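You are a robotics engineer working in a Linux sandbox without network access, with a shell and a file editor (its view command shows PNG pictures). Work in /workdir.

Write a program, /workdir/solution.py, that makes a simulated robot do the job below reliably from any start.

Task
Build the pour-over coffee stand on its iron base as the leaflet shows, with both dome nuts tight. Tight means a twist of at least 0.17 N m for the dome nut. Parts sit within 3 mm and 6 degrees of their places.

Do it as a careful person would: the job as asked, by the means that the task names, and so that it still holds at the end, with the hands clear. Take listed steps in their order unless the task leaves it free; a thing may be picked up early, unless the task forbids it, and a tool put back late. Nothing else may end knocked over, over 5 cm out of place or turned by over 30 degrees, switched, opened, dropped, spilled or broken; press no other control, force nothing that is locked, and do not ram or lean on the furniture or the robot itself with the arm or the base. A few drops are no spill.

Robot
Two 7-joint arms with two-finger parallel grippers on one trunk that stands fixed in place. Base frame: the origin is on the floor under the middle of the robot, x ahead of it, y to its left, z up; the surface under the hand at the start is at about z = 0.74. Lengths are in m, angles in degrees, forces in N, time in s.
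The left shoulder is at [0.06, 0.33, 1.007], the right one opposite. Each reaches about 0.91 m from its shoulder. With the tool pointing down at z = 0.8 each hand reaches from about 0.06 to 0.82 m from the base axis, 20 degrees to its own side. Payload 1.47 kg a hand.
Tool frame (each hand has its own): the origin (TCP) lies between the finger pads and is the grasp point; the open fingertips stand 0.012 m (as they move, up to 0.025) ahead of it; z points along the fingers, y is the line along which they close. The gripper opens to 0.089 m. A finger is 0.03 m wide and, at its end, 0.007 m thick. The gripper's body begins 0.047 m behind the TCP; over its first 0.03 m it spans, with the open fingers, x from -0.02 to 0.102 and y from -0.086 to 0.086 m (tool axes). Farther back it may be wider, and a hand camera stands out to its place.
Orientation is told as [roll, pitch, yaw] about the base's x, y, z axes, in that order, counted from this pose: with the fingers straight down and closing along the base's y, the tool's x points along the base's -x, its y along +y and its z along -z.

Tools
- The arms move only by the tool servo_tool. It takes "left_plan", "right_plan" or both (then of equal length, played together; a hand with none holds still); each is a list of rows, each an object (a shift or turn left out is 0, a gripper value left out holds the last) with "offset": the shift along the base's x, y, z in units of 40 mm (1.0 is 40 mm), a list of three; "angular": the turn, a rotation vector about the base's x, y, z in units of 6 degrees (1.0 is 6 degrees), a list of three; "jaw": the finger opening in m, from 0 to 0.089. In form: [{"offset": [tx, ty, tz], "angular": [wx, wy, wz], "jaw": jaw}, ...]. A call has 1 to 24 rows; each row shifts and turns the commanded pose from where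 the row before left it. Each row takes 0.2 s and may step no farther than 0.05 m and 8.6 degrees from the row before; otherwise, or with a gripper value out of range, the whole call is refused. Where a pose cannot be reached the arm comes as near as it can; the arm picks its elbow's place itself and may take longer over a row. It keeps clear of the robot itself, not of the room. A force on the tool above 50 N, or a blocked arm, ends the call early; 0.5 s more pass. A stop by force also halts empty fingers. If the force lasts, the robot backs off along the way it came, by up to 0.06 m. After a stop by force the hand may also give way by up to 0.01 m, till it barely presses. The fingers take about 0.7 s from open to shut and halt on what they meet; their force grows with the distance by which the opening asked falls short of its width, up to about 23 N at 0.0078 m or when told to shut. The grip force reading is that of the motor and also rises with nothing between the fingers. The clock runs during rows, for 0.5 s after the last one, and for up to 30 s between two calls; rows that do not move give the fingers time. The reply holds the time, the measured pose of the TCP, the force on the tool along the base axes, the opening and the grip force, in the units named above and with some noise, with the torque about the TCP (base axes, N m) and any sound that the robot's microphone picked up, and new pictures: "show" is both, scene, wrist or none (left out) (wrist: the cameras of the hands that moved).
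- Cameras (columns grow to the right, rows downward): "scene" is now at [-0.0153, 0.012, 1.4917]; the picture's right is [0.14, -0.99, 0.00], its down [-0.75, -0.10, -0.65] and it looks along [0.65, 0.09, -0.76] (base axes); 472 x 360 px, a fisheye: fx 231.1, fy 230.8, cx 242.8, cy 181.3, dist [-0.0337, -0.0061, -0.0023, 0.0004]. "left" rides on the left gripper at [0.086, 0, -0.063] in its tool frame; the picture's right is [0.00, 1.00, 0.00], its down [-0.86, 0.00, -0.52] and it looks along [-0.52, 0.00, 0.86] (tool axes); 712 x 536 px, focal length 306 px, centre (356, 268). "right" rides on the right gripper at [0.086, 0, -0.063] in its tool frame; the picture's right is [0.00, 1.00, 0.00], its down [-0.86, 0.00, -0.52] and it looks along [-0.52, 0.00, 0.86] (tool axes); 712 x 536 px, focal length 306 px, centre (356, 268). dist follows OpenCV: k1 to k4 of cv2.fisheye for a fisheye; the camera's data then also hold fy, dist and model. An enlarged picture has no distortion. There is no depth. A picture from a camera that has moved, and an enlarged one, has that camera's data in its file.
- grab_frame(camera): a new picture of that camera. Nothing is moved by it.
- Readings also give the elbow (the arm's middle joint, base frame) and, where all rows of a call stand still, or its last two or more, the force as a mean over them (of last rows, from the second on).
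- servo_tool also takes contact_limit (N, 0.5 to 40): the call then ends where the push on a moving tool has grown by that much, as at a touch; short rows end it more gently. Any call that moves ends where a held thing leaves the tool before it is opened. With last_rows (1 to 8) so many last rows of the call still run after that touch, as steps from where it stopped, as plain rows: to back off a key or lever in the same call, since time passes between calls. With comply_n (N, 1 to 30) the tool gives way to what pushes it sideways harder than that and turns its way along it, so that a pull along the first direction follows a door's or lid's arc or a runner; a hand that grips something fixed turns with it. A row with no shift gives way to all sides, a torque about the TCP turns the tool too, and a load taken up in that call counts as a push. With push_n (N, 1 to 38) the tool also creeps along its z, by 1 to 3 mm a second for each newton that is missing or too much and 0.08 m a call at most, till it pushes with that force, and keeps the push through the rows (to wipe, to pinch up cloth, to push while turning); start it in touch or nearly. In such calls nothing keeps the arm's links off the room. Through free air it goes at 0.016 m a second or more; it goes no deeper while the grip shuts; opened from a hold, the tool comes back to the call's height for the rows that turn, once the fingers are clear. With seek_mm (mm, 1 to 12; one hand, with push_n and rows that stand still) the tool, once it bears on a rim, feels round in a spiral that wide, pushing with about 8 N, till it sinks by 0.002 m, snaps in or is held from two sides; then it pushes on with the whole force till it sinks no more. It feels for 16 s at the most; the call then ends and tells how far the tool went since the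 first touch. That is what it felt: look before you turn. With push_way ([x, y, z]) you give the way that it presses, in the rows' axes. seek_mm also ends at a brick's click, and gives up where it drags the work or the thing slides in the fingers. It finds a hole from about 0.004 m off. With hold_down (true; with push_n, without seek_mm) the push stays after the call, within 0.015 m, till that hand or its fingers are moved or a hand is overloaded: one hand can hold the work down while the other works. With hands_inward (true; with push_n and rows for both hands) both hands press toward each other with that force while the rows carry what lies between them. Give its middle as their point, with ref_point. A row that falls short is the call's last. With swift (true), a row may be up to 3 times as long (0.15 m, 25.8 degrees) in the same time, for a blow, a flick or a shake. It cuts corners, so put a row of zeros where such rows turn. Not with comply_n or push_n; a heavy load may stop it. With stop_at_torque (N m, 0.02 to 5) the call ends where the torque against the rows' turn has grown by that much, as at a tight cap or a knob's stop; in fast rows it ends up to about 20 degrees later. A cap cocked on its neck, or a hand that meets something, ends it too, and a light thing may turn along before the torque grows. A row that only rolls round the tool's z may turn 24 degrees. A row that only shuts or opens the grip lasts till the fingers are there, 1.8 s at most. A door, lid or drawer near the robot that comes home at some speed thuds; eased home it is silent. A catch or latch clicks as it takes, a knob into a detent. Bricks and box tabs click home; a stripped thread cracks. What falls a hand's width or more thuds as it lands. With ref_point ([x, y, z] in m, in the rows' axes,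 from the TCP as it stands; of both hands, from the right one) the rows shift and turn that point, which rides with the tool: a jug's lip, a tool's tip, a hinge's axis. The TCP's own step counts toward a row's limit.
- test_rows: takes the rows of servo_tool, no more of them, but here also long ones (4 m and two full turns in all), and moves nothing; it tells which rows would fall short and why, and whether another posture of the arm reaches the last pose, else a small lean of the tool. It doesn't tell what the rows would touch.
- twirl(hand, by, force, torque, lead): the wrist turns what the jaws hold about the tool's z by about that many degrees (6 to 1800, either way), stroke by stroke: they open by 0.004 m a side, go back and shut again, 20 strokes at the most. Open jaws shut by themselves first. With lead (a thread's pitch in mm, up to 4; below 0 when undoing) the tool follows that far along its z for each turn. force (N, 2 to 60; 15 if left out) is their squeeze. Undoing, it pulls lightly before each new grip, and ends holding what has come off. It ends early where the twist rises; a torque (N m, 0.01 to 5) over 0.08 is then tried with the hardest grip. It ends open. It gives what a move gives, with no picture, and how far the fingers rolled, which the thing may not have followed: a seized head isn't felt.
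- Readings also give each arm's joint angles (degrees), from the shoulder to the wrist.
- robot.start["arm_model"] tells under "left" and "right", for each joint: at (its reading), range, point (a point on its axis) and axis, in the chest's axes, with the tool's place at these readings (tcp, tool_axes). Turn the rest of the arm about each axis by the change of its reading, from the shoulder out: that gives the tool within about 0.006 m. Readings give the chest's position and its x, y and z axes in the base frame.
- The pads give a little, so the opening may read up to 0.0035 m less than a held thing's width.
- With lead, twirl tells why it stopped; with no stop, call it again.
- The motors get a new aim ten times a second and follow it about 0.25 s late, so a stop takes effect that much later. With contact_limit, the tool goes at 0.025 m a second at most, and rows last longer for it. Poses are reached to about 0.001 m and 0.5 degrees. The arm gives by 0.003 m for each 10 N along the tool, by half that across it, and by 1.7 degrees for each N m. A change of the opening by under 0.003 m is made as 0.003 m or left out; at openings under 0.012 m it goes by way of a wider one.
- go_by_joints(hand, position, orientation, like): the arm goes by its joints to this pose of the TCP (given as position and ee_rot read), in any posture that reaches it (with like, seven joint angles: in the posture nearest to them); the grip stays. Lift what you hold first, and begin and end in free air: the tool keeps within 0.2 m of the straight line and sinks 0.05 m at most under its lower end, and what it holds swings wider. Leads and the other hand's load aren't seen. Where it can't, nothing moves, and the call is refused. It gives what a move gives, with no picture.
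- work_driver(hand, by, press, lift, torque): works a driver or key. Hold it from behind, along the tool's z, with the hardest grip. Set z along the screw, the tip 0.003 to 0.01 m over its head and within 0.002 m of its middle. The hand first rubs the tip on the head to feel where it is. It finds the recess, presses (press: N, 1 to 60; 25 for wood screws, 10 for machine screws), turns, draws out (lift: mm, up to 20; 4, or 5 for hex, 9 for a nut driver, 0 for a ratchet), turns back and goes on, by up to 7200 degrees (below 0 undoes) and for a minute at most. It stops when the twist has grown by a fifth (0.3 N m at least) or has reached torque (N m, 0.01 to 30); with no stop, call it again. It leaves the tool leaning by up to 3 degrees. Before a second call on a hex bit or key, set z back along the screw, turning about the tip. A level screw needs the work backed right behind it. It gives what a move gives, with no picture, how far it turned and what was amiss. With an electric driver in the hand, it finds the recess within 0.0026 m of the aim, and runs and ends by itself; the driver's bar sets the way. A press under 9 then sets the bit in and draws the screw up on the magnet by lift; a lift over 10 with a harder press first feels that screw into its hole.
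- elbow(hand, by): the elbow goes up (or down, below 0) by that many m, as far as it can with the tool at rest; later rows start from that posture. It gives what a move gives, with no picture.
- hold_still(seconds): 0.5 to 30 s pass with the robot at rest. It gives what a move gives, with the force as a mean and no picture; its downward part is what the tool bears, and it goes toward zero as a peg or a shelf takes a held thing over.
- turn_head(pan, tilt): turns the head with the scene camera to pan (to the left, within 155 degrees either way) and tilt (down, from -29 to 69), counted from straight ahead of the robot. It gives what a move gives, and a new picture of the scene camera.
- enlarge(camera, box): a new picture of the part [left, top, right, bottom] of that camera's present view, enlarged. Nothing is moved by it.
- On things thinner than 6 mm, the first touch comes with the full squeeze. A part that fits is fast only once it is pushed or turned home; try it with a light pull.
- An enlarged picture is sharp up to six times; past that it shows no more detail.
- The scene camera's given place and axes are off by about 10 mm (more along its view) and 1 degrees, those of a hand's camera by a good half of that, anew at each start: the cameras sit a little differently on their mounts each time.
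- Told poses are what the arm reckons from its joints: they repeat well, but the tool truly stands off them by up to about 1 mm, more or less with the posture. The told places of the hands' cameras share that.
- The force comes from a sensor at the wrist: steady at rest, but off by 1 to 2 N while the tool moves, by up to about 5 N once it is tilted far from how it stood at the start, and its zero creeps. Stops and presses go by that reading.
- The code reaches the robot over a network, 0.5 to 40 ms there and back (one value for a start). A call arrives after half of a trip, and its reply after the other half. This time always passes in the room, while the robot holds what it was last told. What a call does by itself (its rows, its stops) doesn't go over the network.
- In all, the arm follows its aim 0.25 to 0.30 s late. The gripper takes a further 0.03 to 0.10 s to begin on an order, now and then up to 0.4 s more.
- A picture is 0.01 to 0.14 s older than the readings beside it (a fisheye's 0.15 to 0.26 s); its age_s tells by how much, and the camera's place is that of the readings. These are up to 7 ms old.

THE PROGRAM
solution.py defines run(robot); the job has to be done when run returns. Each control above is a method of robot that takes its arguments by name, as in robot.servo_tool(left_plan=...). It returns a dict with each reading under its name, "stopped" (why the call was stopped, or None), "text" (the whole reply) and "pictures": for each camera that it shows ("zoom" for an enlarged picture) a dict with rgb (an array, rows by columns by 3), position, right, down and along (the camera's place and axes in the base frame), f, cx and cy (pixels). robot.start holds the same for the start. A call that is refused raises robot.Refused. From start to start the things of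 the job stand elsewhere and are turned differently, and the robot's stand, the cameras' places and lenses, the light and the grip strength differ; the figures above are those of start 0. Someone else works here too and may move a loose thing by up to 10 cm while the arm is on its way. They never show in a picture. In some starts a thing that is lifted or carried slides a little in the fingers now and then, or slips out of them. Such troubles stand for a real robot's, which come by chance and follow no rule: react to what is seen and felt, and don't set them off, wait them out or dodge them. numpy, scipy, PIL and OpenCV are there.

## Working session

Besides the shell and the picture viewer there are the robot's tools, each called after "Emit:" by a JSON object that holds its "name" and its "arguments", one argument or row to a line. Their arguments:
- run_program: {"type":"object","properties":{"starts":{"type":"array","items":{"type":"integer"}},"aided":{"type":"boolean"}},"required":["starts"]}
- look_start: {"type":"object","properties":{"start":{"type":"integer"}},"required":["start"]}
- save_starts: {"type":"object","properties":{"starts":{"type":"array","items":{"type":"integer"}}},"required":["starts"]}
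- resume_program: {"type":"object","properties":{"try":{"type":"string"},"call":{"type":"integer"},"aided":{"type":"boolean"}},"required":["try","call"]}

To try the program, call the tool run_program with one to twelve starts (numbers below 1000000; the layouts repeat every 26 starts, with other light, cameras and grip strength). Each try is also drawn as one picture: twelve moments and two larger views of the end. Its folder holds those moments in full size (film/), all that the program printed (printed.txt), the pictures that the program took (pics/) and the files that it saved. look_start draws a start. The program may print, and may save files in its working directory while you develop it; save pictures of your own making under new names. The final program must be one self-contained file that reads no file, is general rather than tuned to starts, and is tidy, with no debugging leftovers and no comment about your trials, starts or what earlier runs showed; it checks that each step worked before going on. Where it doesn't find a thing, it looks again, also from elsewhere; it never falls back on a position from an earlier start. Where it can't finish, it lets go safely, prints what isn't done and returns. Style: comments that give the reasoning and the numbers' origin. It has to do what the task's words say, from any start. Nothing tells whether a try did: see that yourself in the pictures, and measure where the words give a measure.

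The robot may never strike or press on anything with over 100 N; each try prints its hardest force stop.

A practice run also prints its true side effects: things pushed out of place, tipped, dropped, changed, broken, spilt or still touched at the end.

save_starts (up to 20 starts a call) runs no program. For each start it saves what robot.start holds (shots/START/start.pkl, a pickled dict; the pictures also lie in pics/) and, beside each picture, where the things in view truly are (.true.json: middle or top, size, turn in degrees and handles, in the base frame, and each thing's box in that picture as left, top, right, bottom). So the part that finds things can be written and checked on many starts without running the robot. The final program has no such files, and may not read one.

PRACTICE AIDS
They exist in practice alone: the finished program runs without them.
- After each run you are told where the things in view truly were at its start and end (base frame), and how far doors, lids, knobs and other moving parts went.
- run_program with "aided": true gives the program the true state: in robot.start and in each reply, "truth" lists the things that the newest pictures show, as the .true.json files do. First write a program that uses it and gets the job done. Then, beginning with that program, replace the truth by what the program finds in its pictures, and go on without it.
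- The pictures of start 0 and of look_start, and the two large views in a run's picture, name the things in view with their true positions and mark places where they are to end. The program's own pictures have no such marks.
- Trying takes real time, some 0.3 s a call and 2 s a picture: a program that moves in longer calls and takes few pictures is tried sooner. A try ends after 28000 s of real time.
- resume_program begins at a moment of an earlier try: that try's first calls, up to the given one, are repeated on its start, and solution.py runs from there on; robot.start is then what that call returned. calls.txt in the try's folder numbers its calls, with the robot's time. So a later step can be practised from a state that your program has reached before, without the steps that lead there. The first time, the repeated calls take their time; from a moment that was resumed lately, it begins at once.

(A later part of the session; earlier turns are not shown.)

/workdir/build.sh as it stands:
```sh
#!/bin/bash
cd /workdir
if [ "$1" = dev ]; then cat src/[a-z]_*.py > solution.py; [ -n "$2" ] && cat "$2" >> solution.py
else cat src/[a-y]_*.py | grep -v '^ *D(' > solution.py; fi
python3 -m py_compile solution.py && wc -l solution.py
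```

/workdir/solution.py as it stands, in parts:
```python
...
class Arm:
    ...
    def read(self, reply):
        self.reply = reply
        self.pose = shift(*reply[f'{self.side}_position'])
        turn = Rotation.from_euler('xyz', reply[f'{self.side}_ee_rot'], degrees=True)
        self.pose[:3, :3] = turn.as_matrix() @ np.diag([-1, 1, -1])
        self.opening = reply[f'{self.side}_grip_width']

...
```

```bash
cd /workdir && ./build.sh && cp solution.py final_v8.py; python3 - <<'E'
import re,glob
for f in sorted(glob.glob('runs/066_*/log.txt')):
    L=open(f).read().split('\n'); low={}
    for l in L:
        m=re.match(r'  fit#\d+ (\w+)/(\w+) (\w+) v\[.*?\] sup ([\d.]+) n (\d+)',l)
        if m and m[2] in('measure_grip','inspect'): k=(m[2][:4],m[3]); low[k]=min(low.get(k,1),float(m[4]))
    see=[(max(float(m[2]),float(m[3])),m[1]) for a,l in zip(L[1:],L) if 'locate/see' in l for m in [re.match(r'  SEE (\w+) kept ([\d.]+) .* slid ([\d.]+)',a)] if m]
    print(f[9:20],[l[5:] for l in L if l.startswith('WOOD')],'astray',sum('ASTRAY' in l for l in L))
    print('   low',sorted((v,*k) for k,v in low.items())[:4],'locate',sorted(see)[:3])
    print('   left',[l.split()[3] for l in L if l.startswith('  left')])
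    print('   sits',[' '.join(l.split()[1:3]+l.split()[4:7]) for l in L if l.startswith(('  SITS dr','  SITS fi'))])
E
```

```text
1665 solution.py
start396173 ['left [293. 237. 171.]', 'right [189. 154. 112.]'] astray 0
   low [(0.79, 'meas', 'dripper'), (0.81, 'insp', 'dripper'), (0.81, 'insp', 'nut'), (0.88, 'insp', 'beaker')] locate [(0.05, 'dripper'), (0.72, 'nut'), (0.82, 'post')]
   left ['-0.41', '1.25', '1.03', '0.8', '6.55', '6.34', '1.08', '-0.8']
   sits ['dripper 0.81 (-0.0 -0.1 0.2)', 'filter 0.93 (-0.9 1.3 -0.4)']
start700060 ['left [145. 136. 107.]', 'right [149. 121.  87.]'] astray 0
   low [(0.79, 'meas', 'dripper'), (0.81, 'insp', 'nut'), (0.84, 'insp', 'dripper'), (0.9, 'meas', 'beaker')] locate [(0.83, 'dripper'), (0.84, 'nut'), (0.88, 'dripper')]
   left ['0.93', '0.62', '0.69', '0.72', '6.32', '6.89', '0.58', '-0.52']
   sits ['dripper 0.84 (-0.7 1.5 -0.4)', 'filter 0.93 (-0.0 0.8 -0.9)']
start700065 ['left [147. 118.  80.]', 'right [133. 108.  75.]'] astray 0
   low [(0.56, 'meas', 'beaker'), (0.77, 'meas', 'dripper'), (0.79, 'insp', 'nut'), (0.82, 'insp', 'dripper')] locate [(0.0, 'nut'), (0.83, 'dripper'), (0.85, 'post')]
   left ['-0.45', '1.21', '1.18', '0.88', '6.84', '6.99', '0.87', '-0.71']
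   sits ['dripper 0.82 (0.5 0.7 -0.3)', 'filter 0.93 (-1.8 0.7 -1.0)']
start700088 ['left [198. 169. 133.]', 'right [217. 179. 134.]'] astray 0
   low [(0.76, 'insp', 'dripper'), (0.79, 'insp', 'nut'), (0.84, 'insp', 'beaker'), (0.85, 'meas', 'dripper')] locate [(0.8, 'dripper'), (0.8, 'dripper'), (0.84, 'nut')]
   left ['2.03', '1.22', '1.18', '1.3', '6.81', '6.52', '1.27', '-0.99']
   sits ['dripper 0.76 (1.1 1.1 0.2)', 'filter 0.92 (0.8 1.1 -1.1)']
start700091 ['left [157. 134.  99.]', 'right [137. 114.  82.]'] astray 0
   low [(0.14, 'meas', 'filter'), (0.74, 'insp', 'nut'), (0.78, 'meas', 'dripper'), (0.82, 'meas', 'beaker')] locate [(0.09, 'filter'), (0.85, 'dripper'), (0.87, 'dripper')]
   left ['2.91', '1.34', '0.97', '0.91', '5.99', '7.31', '0.32', '0.12', '-2.14']
   sits ['dripper 0.83 (0.4 0.9 -0.2)', 'filter 0.92 (-0.3 2.0 -0.7)', 'filter 0.9 (-0.4 0.9 -0.6)']
start700113 ['left [138. 111.  80.]', 'right [137. 111.  82.]'] astray 0
   low [(0.69, 'meas', 'dripper'), (0.79, 'insp', 'nut'), (0.83, 'insp', 'dripper'), (0.85, 'insp', 'filter')] locate [(0.86, 'dripper'), (0.86, 'nut'), (0.88, 'nut')]
   left ['4.82', '1.27', '0.77', '1.57', '6.96', '7.42', '-0.08', '-0.71']
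   sits ['dripper 0.83 (0.1 -0.3 -0.4)', 'filter 0.85 (1.4 -0.2 -0.7)']
```

```bash
cd /workdir && cmp solution.py final_v8.py && echo same; grep -nE "\bD\(|_fmt|truth|pickle|open\(|imwrite|savefig" solution.py; awk 'length>120' solution.py | wc -l; wc -l solution.py; grep -niE "start [0-9]|trial|earlier run|seed" solution.py
```

```text
same
0
1665 solution.py
785:    seeds = blobs(views, facts.cue, table + MM * np.array(facts.heights), facts.size, area)
786:    seeds = [seed for seed in seeds if not any(other.covers(seed) for other in others)]
787:    for x, y in seeds[:4 if facts.period == 180 else 8]:
```

Emit:
{"name": "run_program", "arguments": {
  "starts": [428226,438919,449612,460279,470972,481665]
}}

```text
start 428226: the program ran to its end; ended at 771 s after 328 calls; force stops 0; side effects: none; picture: runs/067_start428226/film.png
truly, at the start (base frame, m): iron stand base middle [0.665, -0.004, 0.759], turned -84.0 degrees; walnut post middle [0.773, 0.049, 0.814], turned -83.0 degrees; walnut post middle [0.78, -0.011, 0.814], turned -83.0 degrees; glass beaker middle [0.351, 0.043, 0.786], turned 45.0 degrees; brass bridge middle [0.521, -0.012, 0.758], turned -92.0 degrees; teal dripper middle [0.58, -0.193, 0.773], turned 4.0 degrees; mesh filter middle [0.714, -0.225, 0.772], turned -97.0 degrees; dome nut middle [0.714, 0.141, 0.75], turned 79.0 degrees; dome nut middle [0.549, 0.162, 0.75], turned 114.0 degrees; bridge rest middle [0.521, -0.012, 0.747], turned -92.0 degrees; crank grip middle [0.565, -0.338, 0.758], turned -90.0 degrees; crank nut middle [0.645, -0.328, 0.749], turned -90.0 degrees; red tape gun middle [0.569, 0.404, 0.769], turned 10.0 degrees; mill crank middle [0.565, -0.441, 0.751], turned -90.0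 degrees; crank spacer middle [0.645, -0.385, 0.744], turned -90.0 degrees; grind setting ring middle [0.645, -0.45, 0.75], turned -90.0 degrees
truly, at the end (base frame, m): iron stand base middle [0.665, -0.004, 0.759], turned -84.0 degrees; walnut post middle [0.673, -0.079, 0.82], turned -85.0 degrees; walnut post middle [0.656, 0.072, 0.82], turned -86.0 degrees; glass beaker middle [0.664, -0.003, 0.8], turned 37.0 degrees; brass bridge middle [0.665, -0.004, 0.87], turned -83.0 degrees; teal dripper middle [0.665, -0.004, 0.895], turned 42.0 degrees; mesh filter middle [0.664, -0.004, 0.91], turned -64.0 degrees; dome nut middle [0.656, 0.072, 0.884], turned -12.0 degrees; dome nut middle [0.673, -0.079, 0.884], turned 71.0 degrees; brown carton back bottom flap middle [0.436, 0.62, 0.751], turned to 0.0 degrees (shut 90.0, open 0.0); brown carton front bottom flap middle [0.436, 0.76, 0.742], turned to 0.0 degrees (shut 90.0, open 0.0); brown carton back wall middle [0.525, 0.62, 0.751], turned to 178.0 degrees (shut 90.0, open 0.0); brown carton left bottom flap middle [0.44, 0.79, 0.748], turned to 0.0 degrees (shut 90.0, open 0.0); ring burr middle [0.56, -0.678, 0.75], turned -90.0 degrees; brown carton left wall middle [0.525, 0.79, 0.748], turned to 2.0 degrees (shut 90.0, open 0.0); brown carton back top flap middle [0.614, 0.62, 0.751], turned to 0.0 degrees (shut 90.0, open 0.0)
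truly, parts that move: brown carton back bottom flap turns from 90 (shut) to 0 (open) degrees: 0 at the start, 0 to 0 on the way, 0 at the end; brown carton right bottom flap turns from 90 (shut) to 0 (open) degrees: -0 at the start, -0 to -0 on the way, -0 at the end; brown carton front bottom flap turns from 90 (shut) to 0 (open) degrees: 0 at the start, 0 to 0 on the way, 0 at the end; brown carton back wall turns from 90 (shut) to 0 (open) degrees: 178 at the start, 178 to 178 on the way, 178 at the end; brown carton left bottom flap turns from 90 (shut) to 0 (open) degrees: 0 at the start, 0 to 0 on the way, 0 at the end; brown carton right wall turns from 90 (shut) to 0 (open) degrees: 2 at the start, 2 to 2 on the way, 2 at the end; brown carton left wall turns from 90 (shut) to 0 (open) degrees: 2 at the start, 2 to 2 on the way, 2 at the end; brown carton back top flap turns from 90 (shut) to 0 (open) degrees: 0 at the start, 0 to 0 on the way, 0 at the end
The stand is built.

start 438919: the program ran to its end; ended at 803 s after 346 calls; force stops 0; side effects: none; picture: runs/067_start438919/film.png
truly, at the start (base frame, m): iron stand base middle [0.657, -0.002, 0.759], turned -89.0 degrees; walnut post middle [0.768, 0.123, 0.814], turned -99.0 degrees; walnut post middle [0.758, 0.063, 0.814], turned -99.0 degrees; glass beaker middle [0.488, 0.191, 0.786], turned -158.0 degrees; brass bridge middle [0.5, -0.006, 0.758], turned -66.0 degrees; teal dripper middle [0.525, -0.19, 0.773], turned 167.0 degrees; mesh filter middle [0.734, -0.183, 0.772], turned 35.0 degrees; dome nut middle [0.626, 0.264, 0.75], turned -7.0 degrees; dome nut middle [0.609, 0.174, 0.75], turned -94.0 degrees; bridge rest middle [0.5, -0.006, 0.747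], turned -66.0 degrees; crank grip middle [0.565, -0.288, 0.758], turned -90.0 degrees; post holder middle [0.763, 0.093, 0.756], turned -99.0 degrees; red tape gun middle [0.569, 0.454, 0.769], turned 10.0 degrees
truly, at the end (base frame, m): iron stand base middle [0.657, -0.002, 0.759], turned -89.0 degrees; walnut post middle [0.656, 0.074, 0.82], turned -91.0 degrees; walnut post middle [0.658, -0.078, 0.82], turned -91.0 degrees; glass beaker middle [0.657, -0.002, 0.8], turned 158.0 degrees; brass bridge middle [0.657, -0.002, 0.87], turned -89.0 degrees; teal dripper middle [0.657, -0.002, 0.895], turned -146.0 degrees; mesh filter middle [0.657, -0.003, 0.91], turned 80.0 degrees; dome nut middle [0.656, 0.074, 0.884], turned -61.0 degrees; dome nut middle [0.658, -0.078, 0.884], turned -163.0 degrees; brown carton back bottom flap middle [0.436, 0.67, 0.751], turned to 0.0 degrees (shut 90.0, open 0.0); brown carton back wall middle [0.525, 0.67, 0.751], turned to 178.0 degrees (shut 90.0, open 0.0); brown carton front bottom flap middle [0.436, 0.81, 0.742], turned to 0.0 degrees (shut 90.0, open 0.0); ring burr middle [0.56, -0.628, 0.75], turned -90.0 degrees; brown carton left bottom flap middle [0.44, 0.84, 0.748], turned to 0.0 degrees (shut 90.0, open 0.0); grounds drawer middle [0.597, -0.725, 0.762], turned -90.0 degrees; brown carton back top flap middle [0.614, 0.67, 0.751], turned to 0.0 degrees (shut 90.0, open 0.0)
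truly, parts that move: brown carton back bottom flap turns from 90 (shut) to 0 (open) degrees: 0 at the start, 0 to 0 on the way, 0 at the end; brown carton right bottom flap turns from 90 (shut) to 0 (open) degrees: -0 at the start, -0 to -0 on the way, -0 at the end; brown carton back wall turns from 90 (shut) to 0 (open) degrees: 178 at the start, 178 to 178 on the way, 178 at the end; brown carton right wall turns from 90 (shut) to 0 (open) degrees: 2 at the start, 2 to 2 on the way, 2 at the end; brown carton front bottom flap turns from 90 (shut) to 0 (open) degrees: 0 at the start, 0 to 0 on the way, 0 at the end; brown carton left bottom flap turns from 90 (shut) to 0 (open) degrees: 0 at the start, 0 to 0 on the way, 0 at the end; brown carton back top flap turns from 90 (shut) to 0 (open) degrees: 0 at the start, 0 to 0 on the way, 0 at the end; brown carton left wall turns from 90 (shut) to 0 (open) degrees: 2 at the start, 2 to 2 on the way, 2 at the end
The stand is built.

start 449612: the program ran to its end; ended at 859 s after 384 calls; force stops 0; side effects: none; picture: runs/067_start449612/film.png
truly, at the start (base frame, m): iron stand base middle [0.651, 0.012, 0.759], turned -95.0 degrees; walnut post middle [0.772, 0.088, 0.814], turned -91.0 degrees; walnut post middle [0.771, 0.028, 0.814], turned -91.0 degrees; glass beaker middle [0.491, 0.204, 0.786], turned 88.0 degrees; brass bridge middle [0.53, -0.004, 0.758], turned -95.0 degrees; teal dripper middle [0.394, -0.072, 0.773], turned -80.0 degrees; mesh filter middle [0.706, -0.174, 0.772], turned -3.0 degrees; dome nut middle [0.629, 0.241, 0.75], turned 20.0 degrees; dome nut middle [0.43, 0.128, 0.75], turned 102.0 degrees; bridge rest middle [0.53, -0.004, 0.747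], turned -95.0 degrees; crank grip middle [0.565, -0.288, 0.758], turned -90.0 degrees; red tape gun middle [0.569, 0.454, 0.769], turned 10.0 degrees; post holder middle [0.771, 0.058, 0.756], turned -91.0 degrees; mill crank middle [0.565, -0.391, 0.751], turned -90.0 degrees; crank nut middle [0.645, -0.278, 0.749], turned -90.0 degrees; crank spacer middle [0.645, -0.335, 0.744], turned -90.0 degrees
truly, at the end (base frame, m): iron stand base middle [0.651, 0.012, 0.759], turned -95.0 degrees; walnut post middle [0.658, 0.087, 0.82], turned -97.0 degrees; walnut post middle [0.645, -0.064, 0.82], turned -97.0 degrees; glass beaker middle [0.651, 0.011, 0.8], turned 85.0 degrees; brass bridge middle [0.651, 0.012, 0.87], turned -95.0 degrees; teal dripper middle [0.651, 0.012, 0.895], turned -24.0 degrees; mesh filter middle [0.651, 0.013, 0.91], turned 10.0 degrees; dome nut middle [0.658, 0.087, 0.884], turned -7.0 degrees; dome nut middle [0.645, -0.064, 0.884], turned 58.0 degrees; brown carton back bottom flap middle [0.436, 0.67, 0.751], turned to 0.0 degrees (shut 90.0, open 0.0); brown carton right bottom flap middle [0.44, 0.64, 0.744], turned to -0.0 degrees (shut 90.0, open 0.0); brown carton back wall middle [0.525, 0.67, 0.751], turned to 178.0 degrees (shut 90.0, open 0.0); brown carton front bottom flap middle [0.436, 0.81, 0.742], turned to 0.0 degrees (shut 90.0, open 0.0); ring burr middle [0.56, -0.628, 0.75], turned -90.0 degrees; brown carton left bottom flap middle [0.44, 0.84, 0.748], turned to 0.0 degrees (shut 90.0, open 0.0); grounds drawer middle [0.597, -0.725, 0.762], turned -90.0 degrees
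truly, parts that move: brown carton back bottom flap turns from 90 (shut) to 0 (open) degrees: 0 at the start, 0 to 0 on the way, 0 at the end; brown carton back wall turns from 90 (shut) to 0 (open) degrees: 178 at the start, 178 to 178 on the way, 178 at the end; brown carton front bottom flap turns from 90 (shut) to 0 (open) degrees: 0 at the start, 0 to 0 on the way, 0 at the end; brown carton left bottom flap turns from 90 (shut) to 0 (open) degrees: 0 at the start, 0 to 0 on the way, 0 at the end; brown carton back top flap turns from 90 (shut) to 0 (open) degrees: 0 at the start, 0 to 0 on the way, 0 at the end; brown carton right top flap turns from 90 (shut) to 0 (open) degrees: -0 at the start, -0 to -0 on the way, -0 at the end; brown carton right wall turns from 90 (shut) to 0 (open) degrees: 2 at the start, 2 to 2 on the way, 2 at the end; brown carton right bottom flap turns from 90 (shut) to 0 (open) degrees: -0 at the start, -0 to -0 on the way, -0 at the end
Fitting the filter: the filter is not where it was.
The stand is built.

start 460279: the program ran to its end; ended at 749 s after 325 calls; force stops 0; side effects: none; picture: runs/067_start460279/film.png
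truly, at the start (base frame, m): iron stand base middle [0.655, 0.019, 0.759], turned -92.0 degrees; walnut post middle [0.763, 0.113, 0.814], turned -83.0 degrees; walnut post middle [0.771, 0.053, 0.814], turned -83.0 degrees; glass beaker middle [0.381, 0.058, 0.786], turned 95.0 degrees; brass bridge middle [0.5, 0.012, 0.758], turned -94.0 degrees; teal dripper middle [0.518, -0.166, 0.773], turned 23.0 degrees; mesh filter middle [0.699, -0.179, 0.772], turned -160.0 degrees; dome nut middle [0.613, 0.211, 0.75], turned 82.0 degrees; dome nut middle [0.494, 0.133, 0.75], turned -4.0 degrees; crank grip middle [0.565, -0.288, 0.758], turned -90.0 degrees; crank nut middle [0.645, -0.278, 0.749], turned -90.0 degrees; mill crank middle [0.565, -0.391, 0.751], turned -90.0 degrees; crank spacer middle [0.645, -0.335, 0.744], turned -90.0 degrees; bridge rest middle [0.5, 0.012, 0.747], turned -94.0 degrees; grind setting ring middle [0.645, -0.4, 0.75], turned -90.0 degrees; spoked bearing ring middle [0.725, -0.298, 0.75], turned -90.0 degrees
truly, at the end (base frame, m): iron stand base middle [0.655, 0.019, 0.759], turned -93.0 degrees; walnut post middle [0.652, -0.057, 0.82], turned -4.0 degrees; walnut post middle [0.658, 0.095, 0.82], turned -95.0 degrees; glass beaker middle [0.656, 0.02, 0.8], turned 78.0 degrees; brass bridge middle [0.655, 0.019, 0.87], turned -92.0 degrees; teal dripper middle [0.655, 0.019, 0.895], turned 50.0 degrees; mesh filter middle [0.654, 0.02, 0.91], turned -178.0 degrees; dome nut middle [0.658, 0.095, 0.884], turned 89.0 degrees; dome nut middle [0.652, -0.057, 0.884], turned -63.0 degrees; brown carton back bottom flap middle [0.436, 0.67, 0.751], turned to 0.0 degrees (shut 90.0, open 0.0); brown carton back wall middle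 [0.525, 0.67, 0.751], turned to 178.0 degrees (shut 90.0, open 0.0); brown carton front bottom flap middle [0.436, 0.81, 0.742], turned to 0.0 degrees (shut 90.0, open 0.0); ring burr middle [0.56, -0.628, 0.75], turned -90.0 degrees; brown carton left bottom flap middle [0.44, 0.84, 0.748], turned to 0.0 degrees (shut 90.0, open 0.0); grounds drawer middle [0.597, -0.725, 0.762], turned -90.0 degrees; brown carton back top flap middle [0.614, 0.67, 0.751], turned to 0.0 degrees (shut 90.0, open 0.0)
truly, parts that move: brown carton back bottom flap turns from 90 (shut) to 0 (open) degrees: 0 at the start, 0 to 0 on the way, 0 at the end; brown carton right bottom flap turns from 90 (shut) to 0 (open) degrees: -0 at the start, -0 to -0 on the way, -0 at the end; brown carton back wall turns from 90 (shut) to 0 (open) degrees: 178 at the start, 178 to 178 on the way, 178 at the end; brown carton right wall turns from 90 (shut) to 0 (open) degrees: 2 at the start, 2 to 2 on the way, 2 at the end; brown carton front bottom flap turns from 90 (shut) to 0 (open) degrees: 0 at the start, 0 to 0 on the way, 0 at the end; brown carton left bottom flap turns from 90 (shut) to 0 (open) degrees: 0 at the start, 0 to 0 on the way, 0 at the end; brown carton back top flap turns from 90 (shut) to 0 (open) degrees: 0 at the start, 0 to 0 on the way, 0 at the end; brown carton right top flap turns from 90 (shut) to 0 (open) degrees: -0 at the start, -0 to -0 on the way, -0 at the end
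The stand is built.

start 470972: the program ran to its end; ended at 748 s after 325 calls; force stops 0; side effects: none; picture: runs/067_start470972/film.png
truly, at the start (base frame, m): iron stand base middle [0.646, 0.031, 0.759], turned -89.0 degrees; walnut post middle [0.769, 0.12, 0.814], turned -91.0 degrees; walnut post middle [0.767, 0.06, 0.814], turned -91.0 degrees; glass beaker middle [0.653, 0.244, 0.786], turned -30.0 degrees; brass bridge middle [0.513, 0.083, 0.758], turned -79.0 degrees; teal dripper middle [0.407, -0.095, 0.773], turned -88.0 degrees; mesh filter middle [0.693, -0.171, 0.772], turned -62.0 degrees; dome nut middle [0.552, 0.233, 0.75], turned 45.0 degrees; dome nut middle [0.385, 0.193, 0.75], turned -63.0 degrees; crank grip middle [0.565, -0.288, 0.758], turned -90.0 degrees; crank nut middle [0.645, -0.278, 0.749], turned -90.0 degrees; bridge rest middle [0.513, 0.083, 0.747], turned -79.0 degrees; mill crank middle [0.565, -0.391, 0.751], turned -90.0 degrees; crank spacer middle [0.645, -0.335, 0.744], turned -90.0 degrees; grind setting ring middle [0.645, -0.4, 0.75], turned -90.0 degrees; spoked bearing ring middle [0.725, -0.298, 0.75], turned -90.0 degrees
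truly, at the end (base frame, m): iron stand base middle [0.646, 0.031, 0.759], turned -89.0 degrees; walnut post middle [0.644, 0.108, 0.82], turned -91.0 degrees; walnut post middle [0.648, -0.045, 0.82], turned -90.0 degrees; glass beaker middle [0.647, 0.031, 0.8], turned -74.0 degrees; brass bridge middle [0.645, 0.031, 0.87], turned -89.0 degrees; teal dripper middle [0.645, 0.032, 0.895], turned -42.0 degrees; mesh filter middle [0.644, 0.031, 0.91], turned -91.0 degrees; dome nut middle [0.644, 0.108, 0.884], turned 8.0 degrees; dome nut middle [0.647, -0.045, 0.884], turned -115.0 degrees; brown carton back bottom flap middle [0.436, 0.67, 0.751], turned to 0.0 degrees (shut 90.0, open 0.0); brown carton back wall middle [0.525, 0.67, 0.751], turned to 178.0 degrees (shut 90.0, open 0.0); brown carton front bottom flap middle [0.436, 0.81, 0.742], turned to 0.0 degrees (shut 90.0, open 0.0); ring burr middle [0.56, -0.628, 0.75], turned -90.0 degrees; brown carton left bottom flap middle [0.44, 0.84, 0.748], turned to 0.0 degrees (shut 90.0, open 0.0); grounds drawer middle [0.597, -0.725, 0.762], turned -90.0 degrees; brown carton back top flap middle [0.614, 0.67, 0.751], turned to 0.0 degrees (shut 90.0, open 0.0)
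truly, parts that move: brown carton back bottom flap turns from 90 (shut) to 0 (open) degrees: 0 at the start, 0 to 0 on the way, 0 at the end; brown carton back wall turns from 90 (shut) to 0 (open) degrees: 178 at the start, 178 to 178 on the way, 178 at the end; brown carton front bottom flap turns from 90 (shut) to 0 (open) degrees: 0 at the start, 0 to 0 on the way, 0 at the end; brown carton left bottom flap turns from 90 (shut) to 0 (open) degrees: 0 at the start, 0 to 0 on the way, 0 at the end; brown carton back top flap turns from 90 (shut) to 0 (open) degrees: 0 at the start, 0 to 0 on the way, 0 at the end; brown carton right top flap turns from 90 (shut) to 0 (open) degrees: -0 at the start, -0 to -0 on the way, -0 at the end; brown carton right wall turns from 90 (shut) to 0 (open) degrees: 2 at the start, 2 to 2 on the way, 2 at the end; brown carton right bottom flap turns from 90 (shut) to 0 (open) degrees: -0 at the start, -0 to -0 on the way, -0 at the end
The stand is built.

start 481665: the program ran to its end; ended at 848 s after 383 calls; force stops 0; side effects: none; picture: runs/067_start481665/film.png
truly, at the start (base frame, m): iron stand base middle [0.664, -0.007, 0.759], turned -81.0 degrees; walnut post middle [0.775, 0.09, 0.814], turned -90.0 degrees; walnut post middle [0.775, 0.03, 0.814], turned -90.0 degrees; glass beaker middle [0.648, 0.194, 0.786], turned 128.0 degrees; brass bridge middle [0.535, 0.091, 0.758], turned -91.0 degrees; teal dripper middle [0.473, -0.203, 0.773], turned -26.0 degrees; mesh filter middle [0.714, -0.176, 0.772], turned -3.0 degrees; dome nut middle [0.589, 0.294, 0.75], turned -97.0 degrees; dome nut middle [0.728, 0.27, 0.75], turned 87.0 degrees; bridge rest middle [0.535, 0.091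, 0.747], turned -91.0 degrees; crank grip middle [0.565, -0.288, 0.758], turned -90.0 degrees; crank nut middle [0.645, -0.278, 0.749], turned -90.0 degrees; red tape gun middle [0.569, 0.454, 0.769], turned 10.0 degrees; mill crank middle [0.565, -0.391, 0.751], turned -90.0 degrees; crank spacer middle [0.645, -0.335, 0.744], turned -90.0 degrees; grind setting ring middle [0.645, -0.4, 0.75], turned -90.0 degrees
truly, at the end (base frame, m): iron stand base middle [0.664, -0.007, 0.759], turned -81.0 degrees; walnut post middle [0.652, 0.068, 0.82], turned -83.0 degrees; walnut post middle [0.676, -0.082, 0.82], turned -83.0 degrees; glass beaker middle [0.664, -0.008, 0.8], turned 93.0 degrees; brass bridge middle [0.663, -0.007, 0.87], turned -80.0 degrees; teal dripper middle [0.663, -0.006, 0.895], turned 14.0 degrees; mesh filter middle [0.663, -0.006, 0.91], turned -23.0 degrees; dome nut middle [0.652, 0.068, 0.884], turned -81.0 degrees; dome nut middle [0.676, -0.082, 0.884], turned 13.0 degrees; brown carton back bottom flap middle [0.436, 0.67, 0.751], turned to 0.0 degrees (shut 90.0, open 0.0); brown carton back wall middle [0.525, 0.67, 0.751], turned to 178.0 degrees (shut 90.0, open 0.0); brown carton front bottom flap middle [0.436, 0.81, 0.742], turned to 0.0 degrees (shut 90.0, open 0.0); ring burr middle [0.56, -0.628, 0.75], turned -90.0 degrees; brown carton left bottom flap middle [0.44, 0.84, 0.748], turned to 0.0 degrees (shut 90.0, open 0.0); grounds drawer middle [0.597, -0.725, 0.762], turned -90.0 degrees; brown carton back top flap middle [0.614, 0.67, 0.751], turned to 0.0 degrees (shut 90.0, open 0.0)
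truly, parts that move: brown carton back bottom flap turns from 90 (shut) to 0 (open) degrees: 0 at the start, 0 to 0 on the way, 0 at the end; brown carton back wall turns from 90 (shut) to 0 (open) degrees: 178 at the start, 178 to 178 on the way, 178 at the end; brown carton front bottom flap turns from 90 (shut) to 0 (open) degrees: 0 at the start, 0 to 0 on the way, 0 at the end; brown carton left bottom flap turns from 90 (shut) to 0 (open) degrees: 0 at the start, 0 to 0 on the way, 0 at the end; brown carton back top flap turns from 90 (shut) to 0 (open) degrees: 0 at the start, 0 to 0 on the way, 0 at the end; brown carton right top flap turns from 90 (shut) to 0 (open) degrees: -0 at the start, -0 to -0 on the way, -0 at the end; brown carton right wall turns from 90 (shut) to 0 (open) degrees: 2 at the start, 2 to 2 on the way, 2 at the end; brown carton right bottom flap turns from 90 (shut) to 0 (open) degrees: -0 at the start, -0 to -0 on the way, -0 at the end
Fitting the filter: the filter does not sit right.
The stand is built.
```

```bash
cd /workdir; for s in 428226 438919 449612 460279 470972 481665; do echo == $s; cat runs/067_start$s/printed.txt; done
```

```text
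== 428226
The stand is built.
== 438919
The stand is built.
== 449612
Fitting the filter: the filter is not where it was.
The stand is built.
== 460279
The stand is built.
== 470972
The stand is built.
== 481665
Fitting the filter: the filter does not sit right.
The stand is built.
```

View /workdir/runs/067_start460279/film.png

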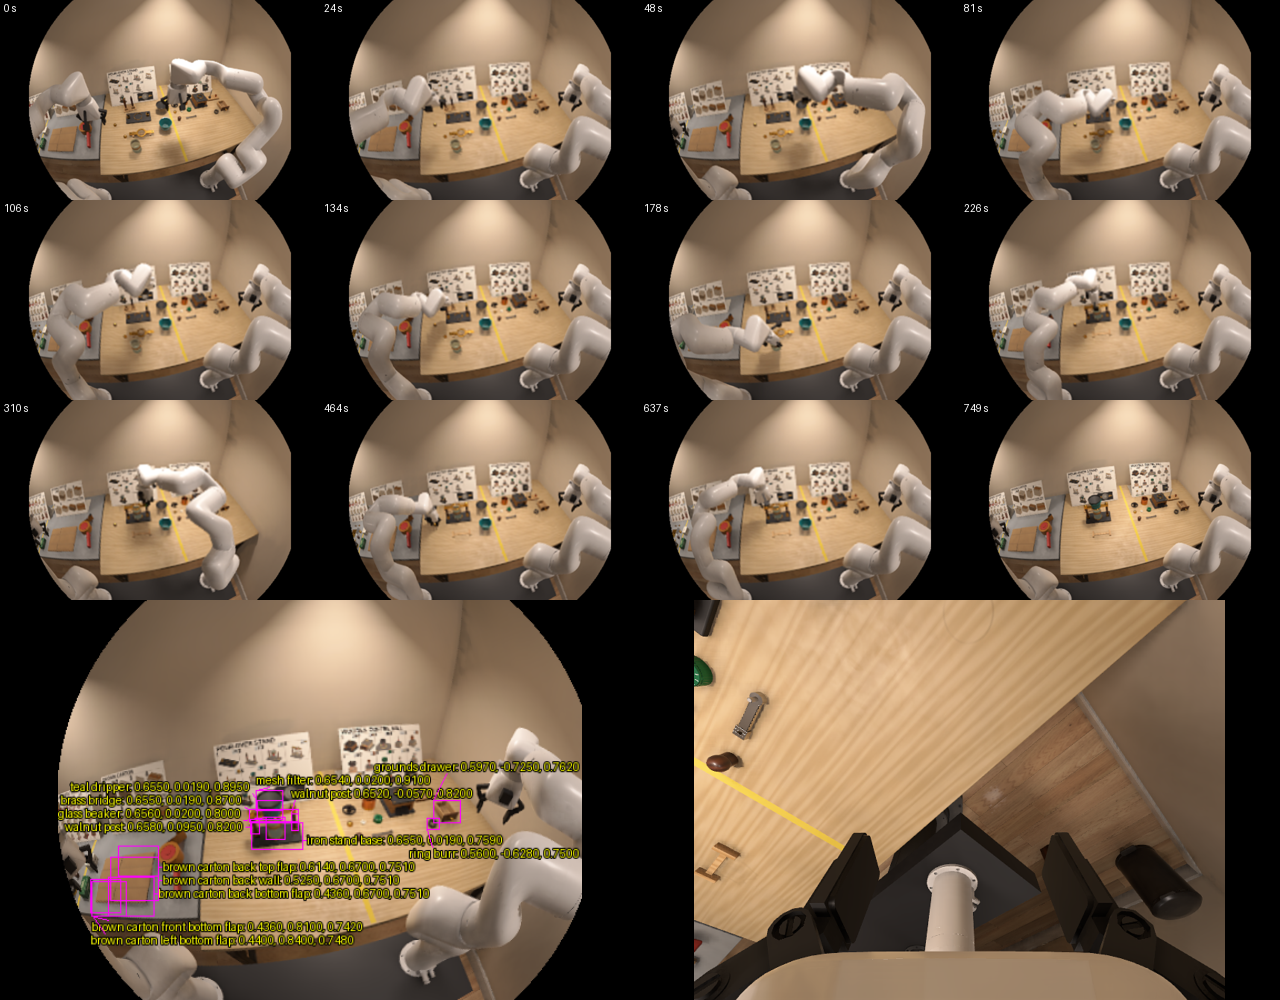

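View /workdir/runs/067_start481665/film.png

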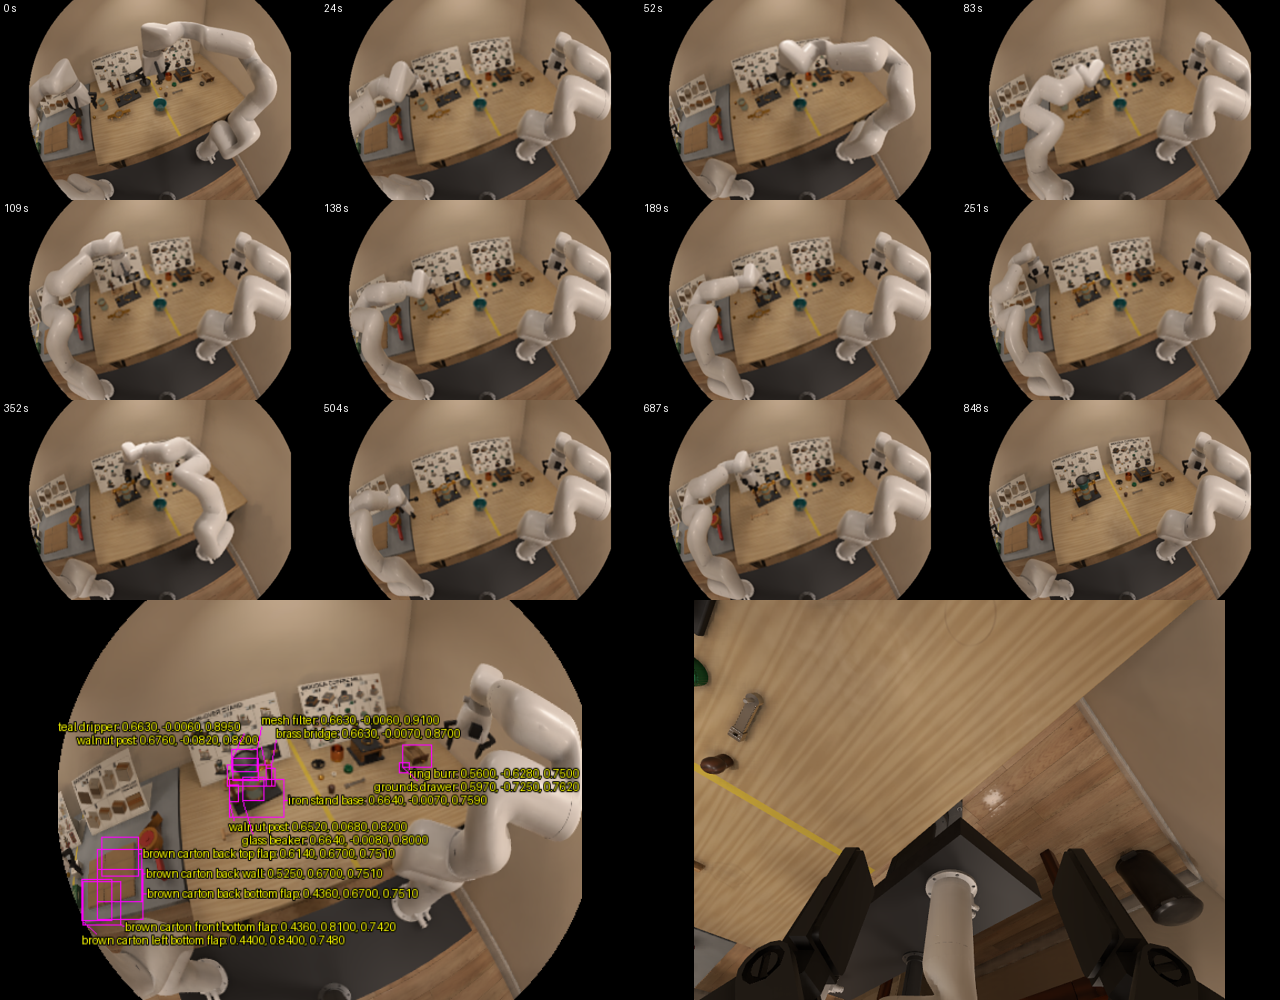

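```bash
cd /workdir && grep -n "period" solution.py; grep -n "^def \|^class \|    def " solution.py | sed -n 1,200p
```

```text
80:def wrap(angle, period=360):
81:    return (angle + period / 2) % period - period / 2
767:Kind = namedtuple('Kind', 'count foot cue heights size slack period support lying')
784:    yaws = np.arange(0, facts.period, 15 if kind == 'post' else 6) if facts.period else [0]
787:    for x, y in seeds[:4 if facts.period == 180 else 8]:
835:    period, tile, found = KINDS[part.kind].period, 0.12, []
836:    standing = [spin(z=heading(part.pose[:3, 0]) + yaw) for yaw in np.arange(-period / 2, period / 2 + 1, 15)]
1050:    for yaw in np.arange(0, 360, KINDS[kind].period or 15):
1402:        period = KINDS[self.held.kind].period
1404:        turn -= wrap(turn, period) if period else 0
26:class Trouble(Exception):
30:class Askew(Trouble):
34:class Lost(Trouble):
40:def shift(x=0.0, y=0.0, z=0.0):
46:def spin(x=0.0, y=0.0, z=0.0):
53:def apply(pose, points):
57:def inverse(pose):
61:def turn_between(a, b):
66:def heading(vector):
70:def lean(pose):
75:def apart(a, b):
80:def wrap(angle, period=360):
106:def block(half_x, half_y, z0, z1, x=0.0, y=0.0):
111:def lathe(*profile):
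118:def rounded(corners, radius):
125:def solid(corners, *cues):
129:def mark(corners, *cues, sign=1, window=None):
182:def shape_at(kind, pose):
191:def tip_ahead(opening):
196:def finger_blocks(opening, sizes=((16, 7, 0, 16), (16, 13, 16, 42), (19, 24, 42, 55), (20, 41, 55, 85))):
206:def filled(bodies):
214:def hand_points(opening, width):
228:def facets(kind):
237:def told_camera(picture):
244:def unclipped(rgb, wood):
258:class View:
261:    def __init__(self, picture, tool, eye, opening, wood):
268:    def develop(self, wood):
273:    def mount(self, eye):
280:    def local(self, points):
283:    def project(self, points):
287:    def scale(self, points):
291:    def hull(self, corners):
297:    def hiding(self, bodies):
307:def watching(views, points):
314:def sample(image, uv, border=cv2.BORDER_REPLICATE):
319:def is_free(mask, uv):
323:def outside(polygon, points):
333:def outline(shape, pose, view, mask, spacing):
364:def clearest(changes, cues):
369:def nearest_edges(view, line, span):
399:def fit(shape, guess, views, freedom=ON_TABLE, spans=(3, 2, 1.2, 0.7, 0.5), frame=None):
444:def scan(shape, guesses, views, radius, step, axes=np.eye(3)[:2]):
471:def level_map(views, heights, area):
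488:def blobs(views, cue, heights, size, area):
498:def calibrate(views):
521:    def mount(x):
524:    def meet(x):
549:def hand(x, y, z, yaw=0.0, tilt=0.0, roll=0.0):
554:class Arm:
557:    def __init__(self, robot, side):
569:    def read(self, reply):
576:    def spare_reach(self, pose):
587:    def leaned(self, pose, spare=4 * MM):
597:    def bearing(self, pose):
600:    def line(self, goal, count, start=None):
615:    def swing(self, pose):
633:    def servo(self, rows, **options):
646:    def follow(self, poses, step=0.03, rest=2, jaw=None, **options):
662:    def go(self, *poses, rest=2, **options):
678:    def rise(self, height, **options):
681:    def feel(self, goal, step, limit=5):
696:    def twirl(self, **options):
702:    def settle(self):
705:    def set_jaw(self, opening):
708:    def look(self, at=None):
732:class Thing:
735:    def __init__(self, kind, pose):
739:    def shape(self):
742:    def bodies(self, pose=None):
746:    def corners(self, pose=None):
749:    def gap(self, points, least=20 * MM):
757:    def covers(self, place):
781:def sightings(kind, views, table, area, others):
801:def own_area(views, table, base):
817:def middle(kind):
822:def lying(kind, step, propped=0):
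830:def likely_poses(part, views, table, area):
848:def try_pose(kind, guess, views, first_views):
871:def search(part, hints, views, first_views, table, area):
873:    def best(guesses):
883:def tumbled(nut, views):
904:def station(arm, place, nudge=NUDGES[0]):
909:def wood_colour(views, table):
923:def refine_mount(arm, views):
938:def survey(arm, nudge):
960:def tips_at(height, width, yaw=0, tilt=0):
965:def sidelong(height, width, tilt, past):
971:def tiptoe(height, width, yaw, tilt, past=9):
978:class Grip:
986:def grips(tools, opening, width, flaw=0):
991:def makeshifts(tools, opening, width, flaw=1):
1038:def clearance(poses, points, things):
1043:def best_turn(arm, kind, grip, pose, things):
1066:def holds(arms, kind, pose, things, seat=False):
1072:def best_plan(at_start, at_end, failed):
1084:def free_spots(arms, near, area, table, things):
1099:def way_across(arm, goal, points, things):
1113:class Seat(namedtuple('Seat', 'kind host offset depth')):
1116:    def pose(self):
1126:def socket(kind, pose):
1131:class Job:
1132:    def __init__(self, robot):
1141:    def of_kind(self, kind):
1144:    def loose(self):
1147:    def others(self, *things):
1152:    def look_round(self):
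1163:    def find_parts(self, own_views):
1190:    def without(parts, views):
1193:    def look_again(self, seat):
1223:    def use(self, arm):
1231:    def fly(self, goal):
1238:    def travel(self, goal):
1249:    def clear_of(self, part, tool):
1256:    def unhidden(self, thing, views):
1269:    def see(self, thing, views):
1280:    def locate(self, thing, views):
1287:    def update(self, thing, pose):
1293:    def expect(self, parts, view):
1300:    def measure_grip(self, views, background=()):
1331:    def inspect(self, part, seat):
1361:    def take(self, part, plan, wary):
1396:    def holding(self):
1400:    def tool_for(self, pose, plan):
1407:    def edge_in(self, seated, depth, attempt):
1418:        def tool(share, aside, height):
1421:        def dip():
1441:    def put(self, seat, plan):
1445:        def goal(height):
1448:        def still_to_go():
1487:    def set_aside(self, spot, plan):
1497:    def screw(self, seat):
1516:    def release(self):
1527:    def obstacles(self, part):
1532:    def relays(self, part, at_part, at_seat):
1534:        def rated(pose, *stages):
1550:    def fetch(self, seat, wary):
1575:    def free_hand(self):
1589:    def bring(self, seat, wary):
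1606:    def fit_part(self, seat):
1626:    def far_first(self, seats):
1631:    def build(self):
1645:    def finish(self):
1658:def run(robot):
```

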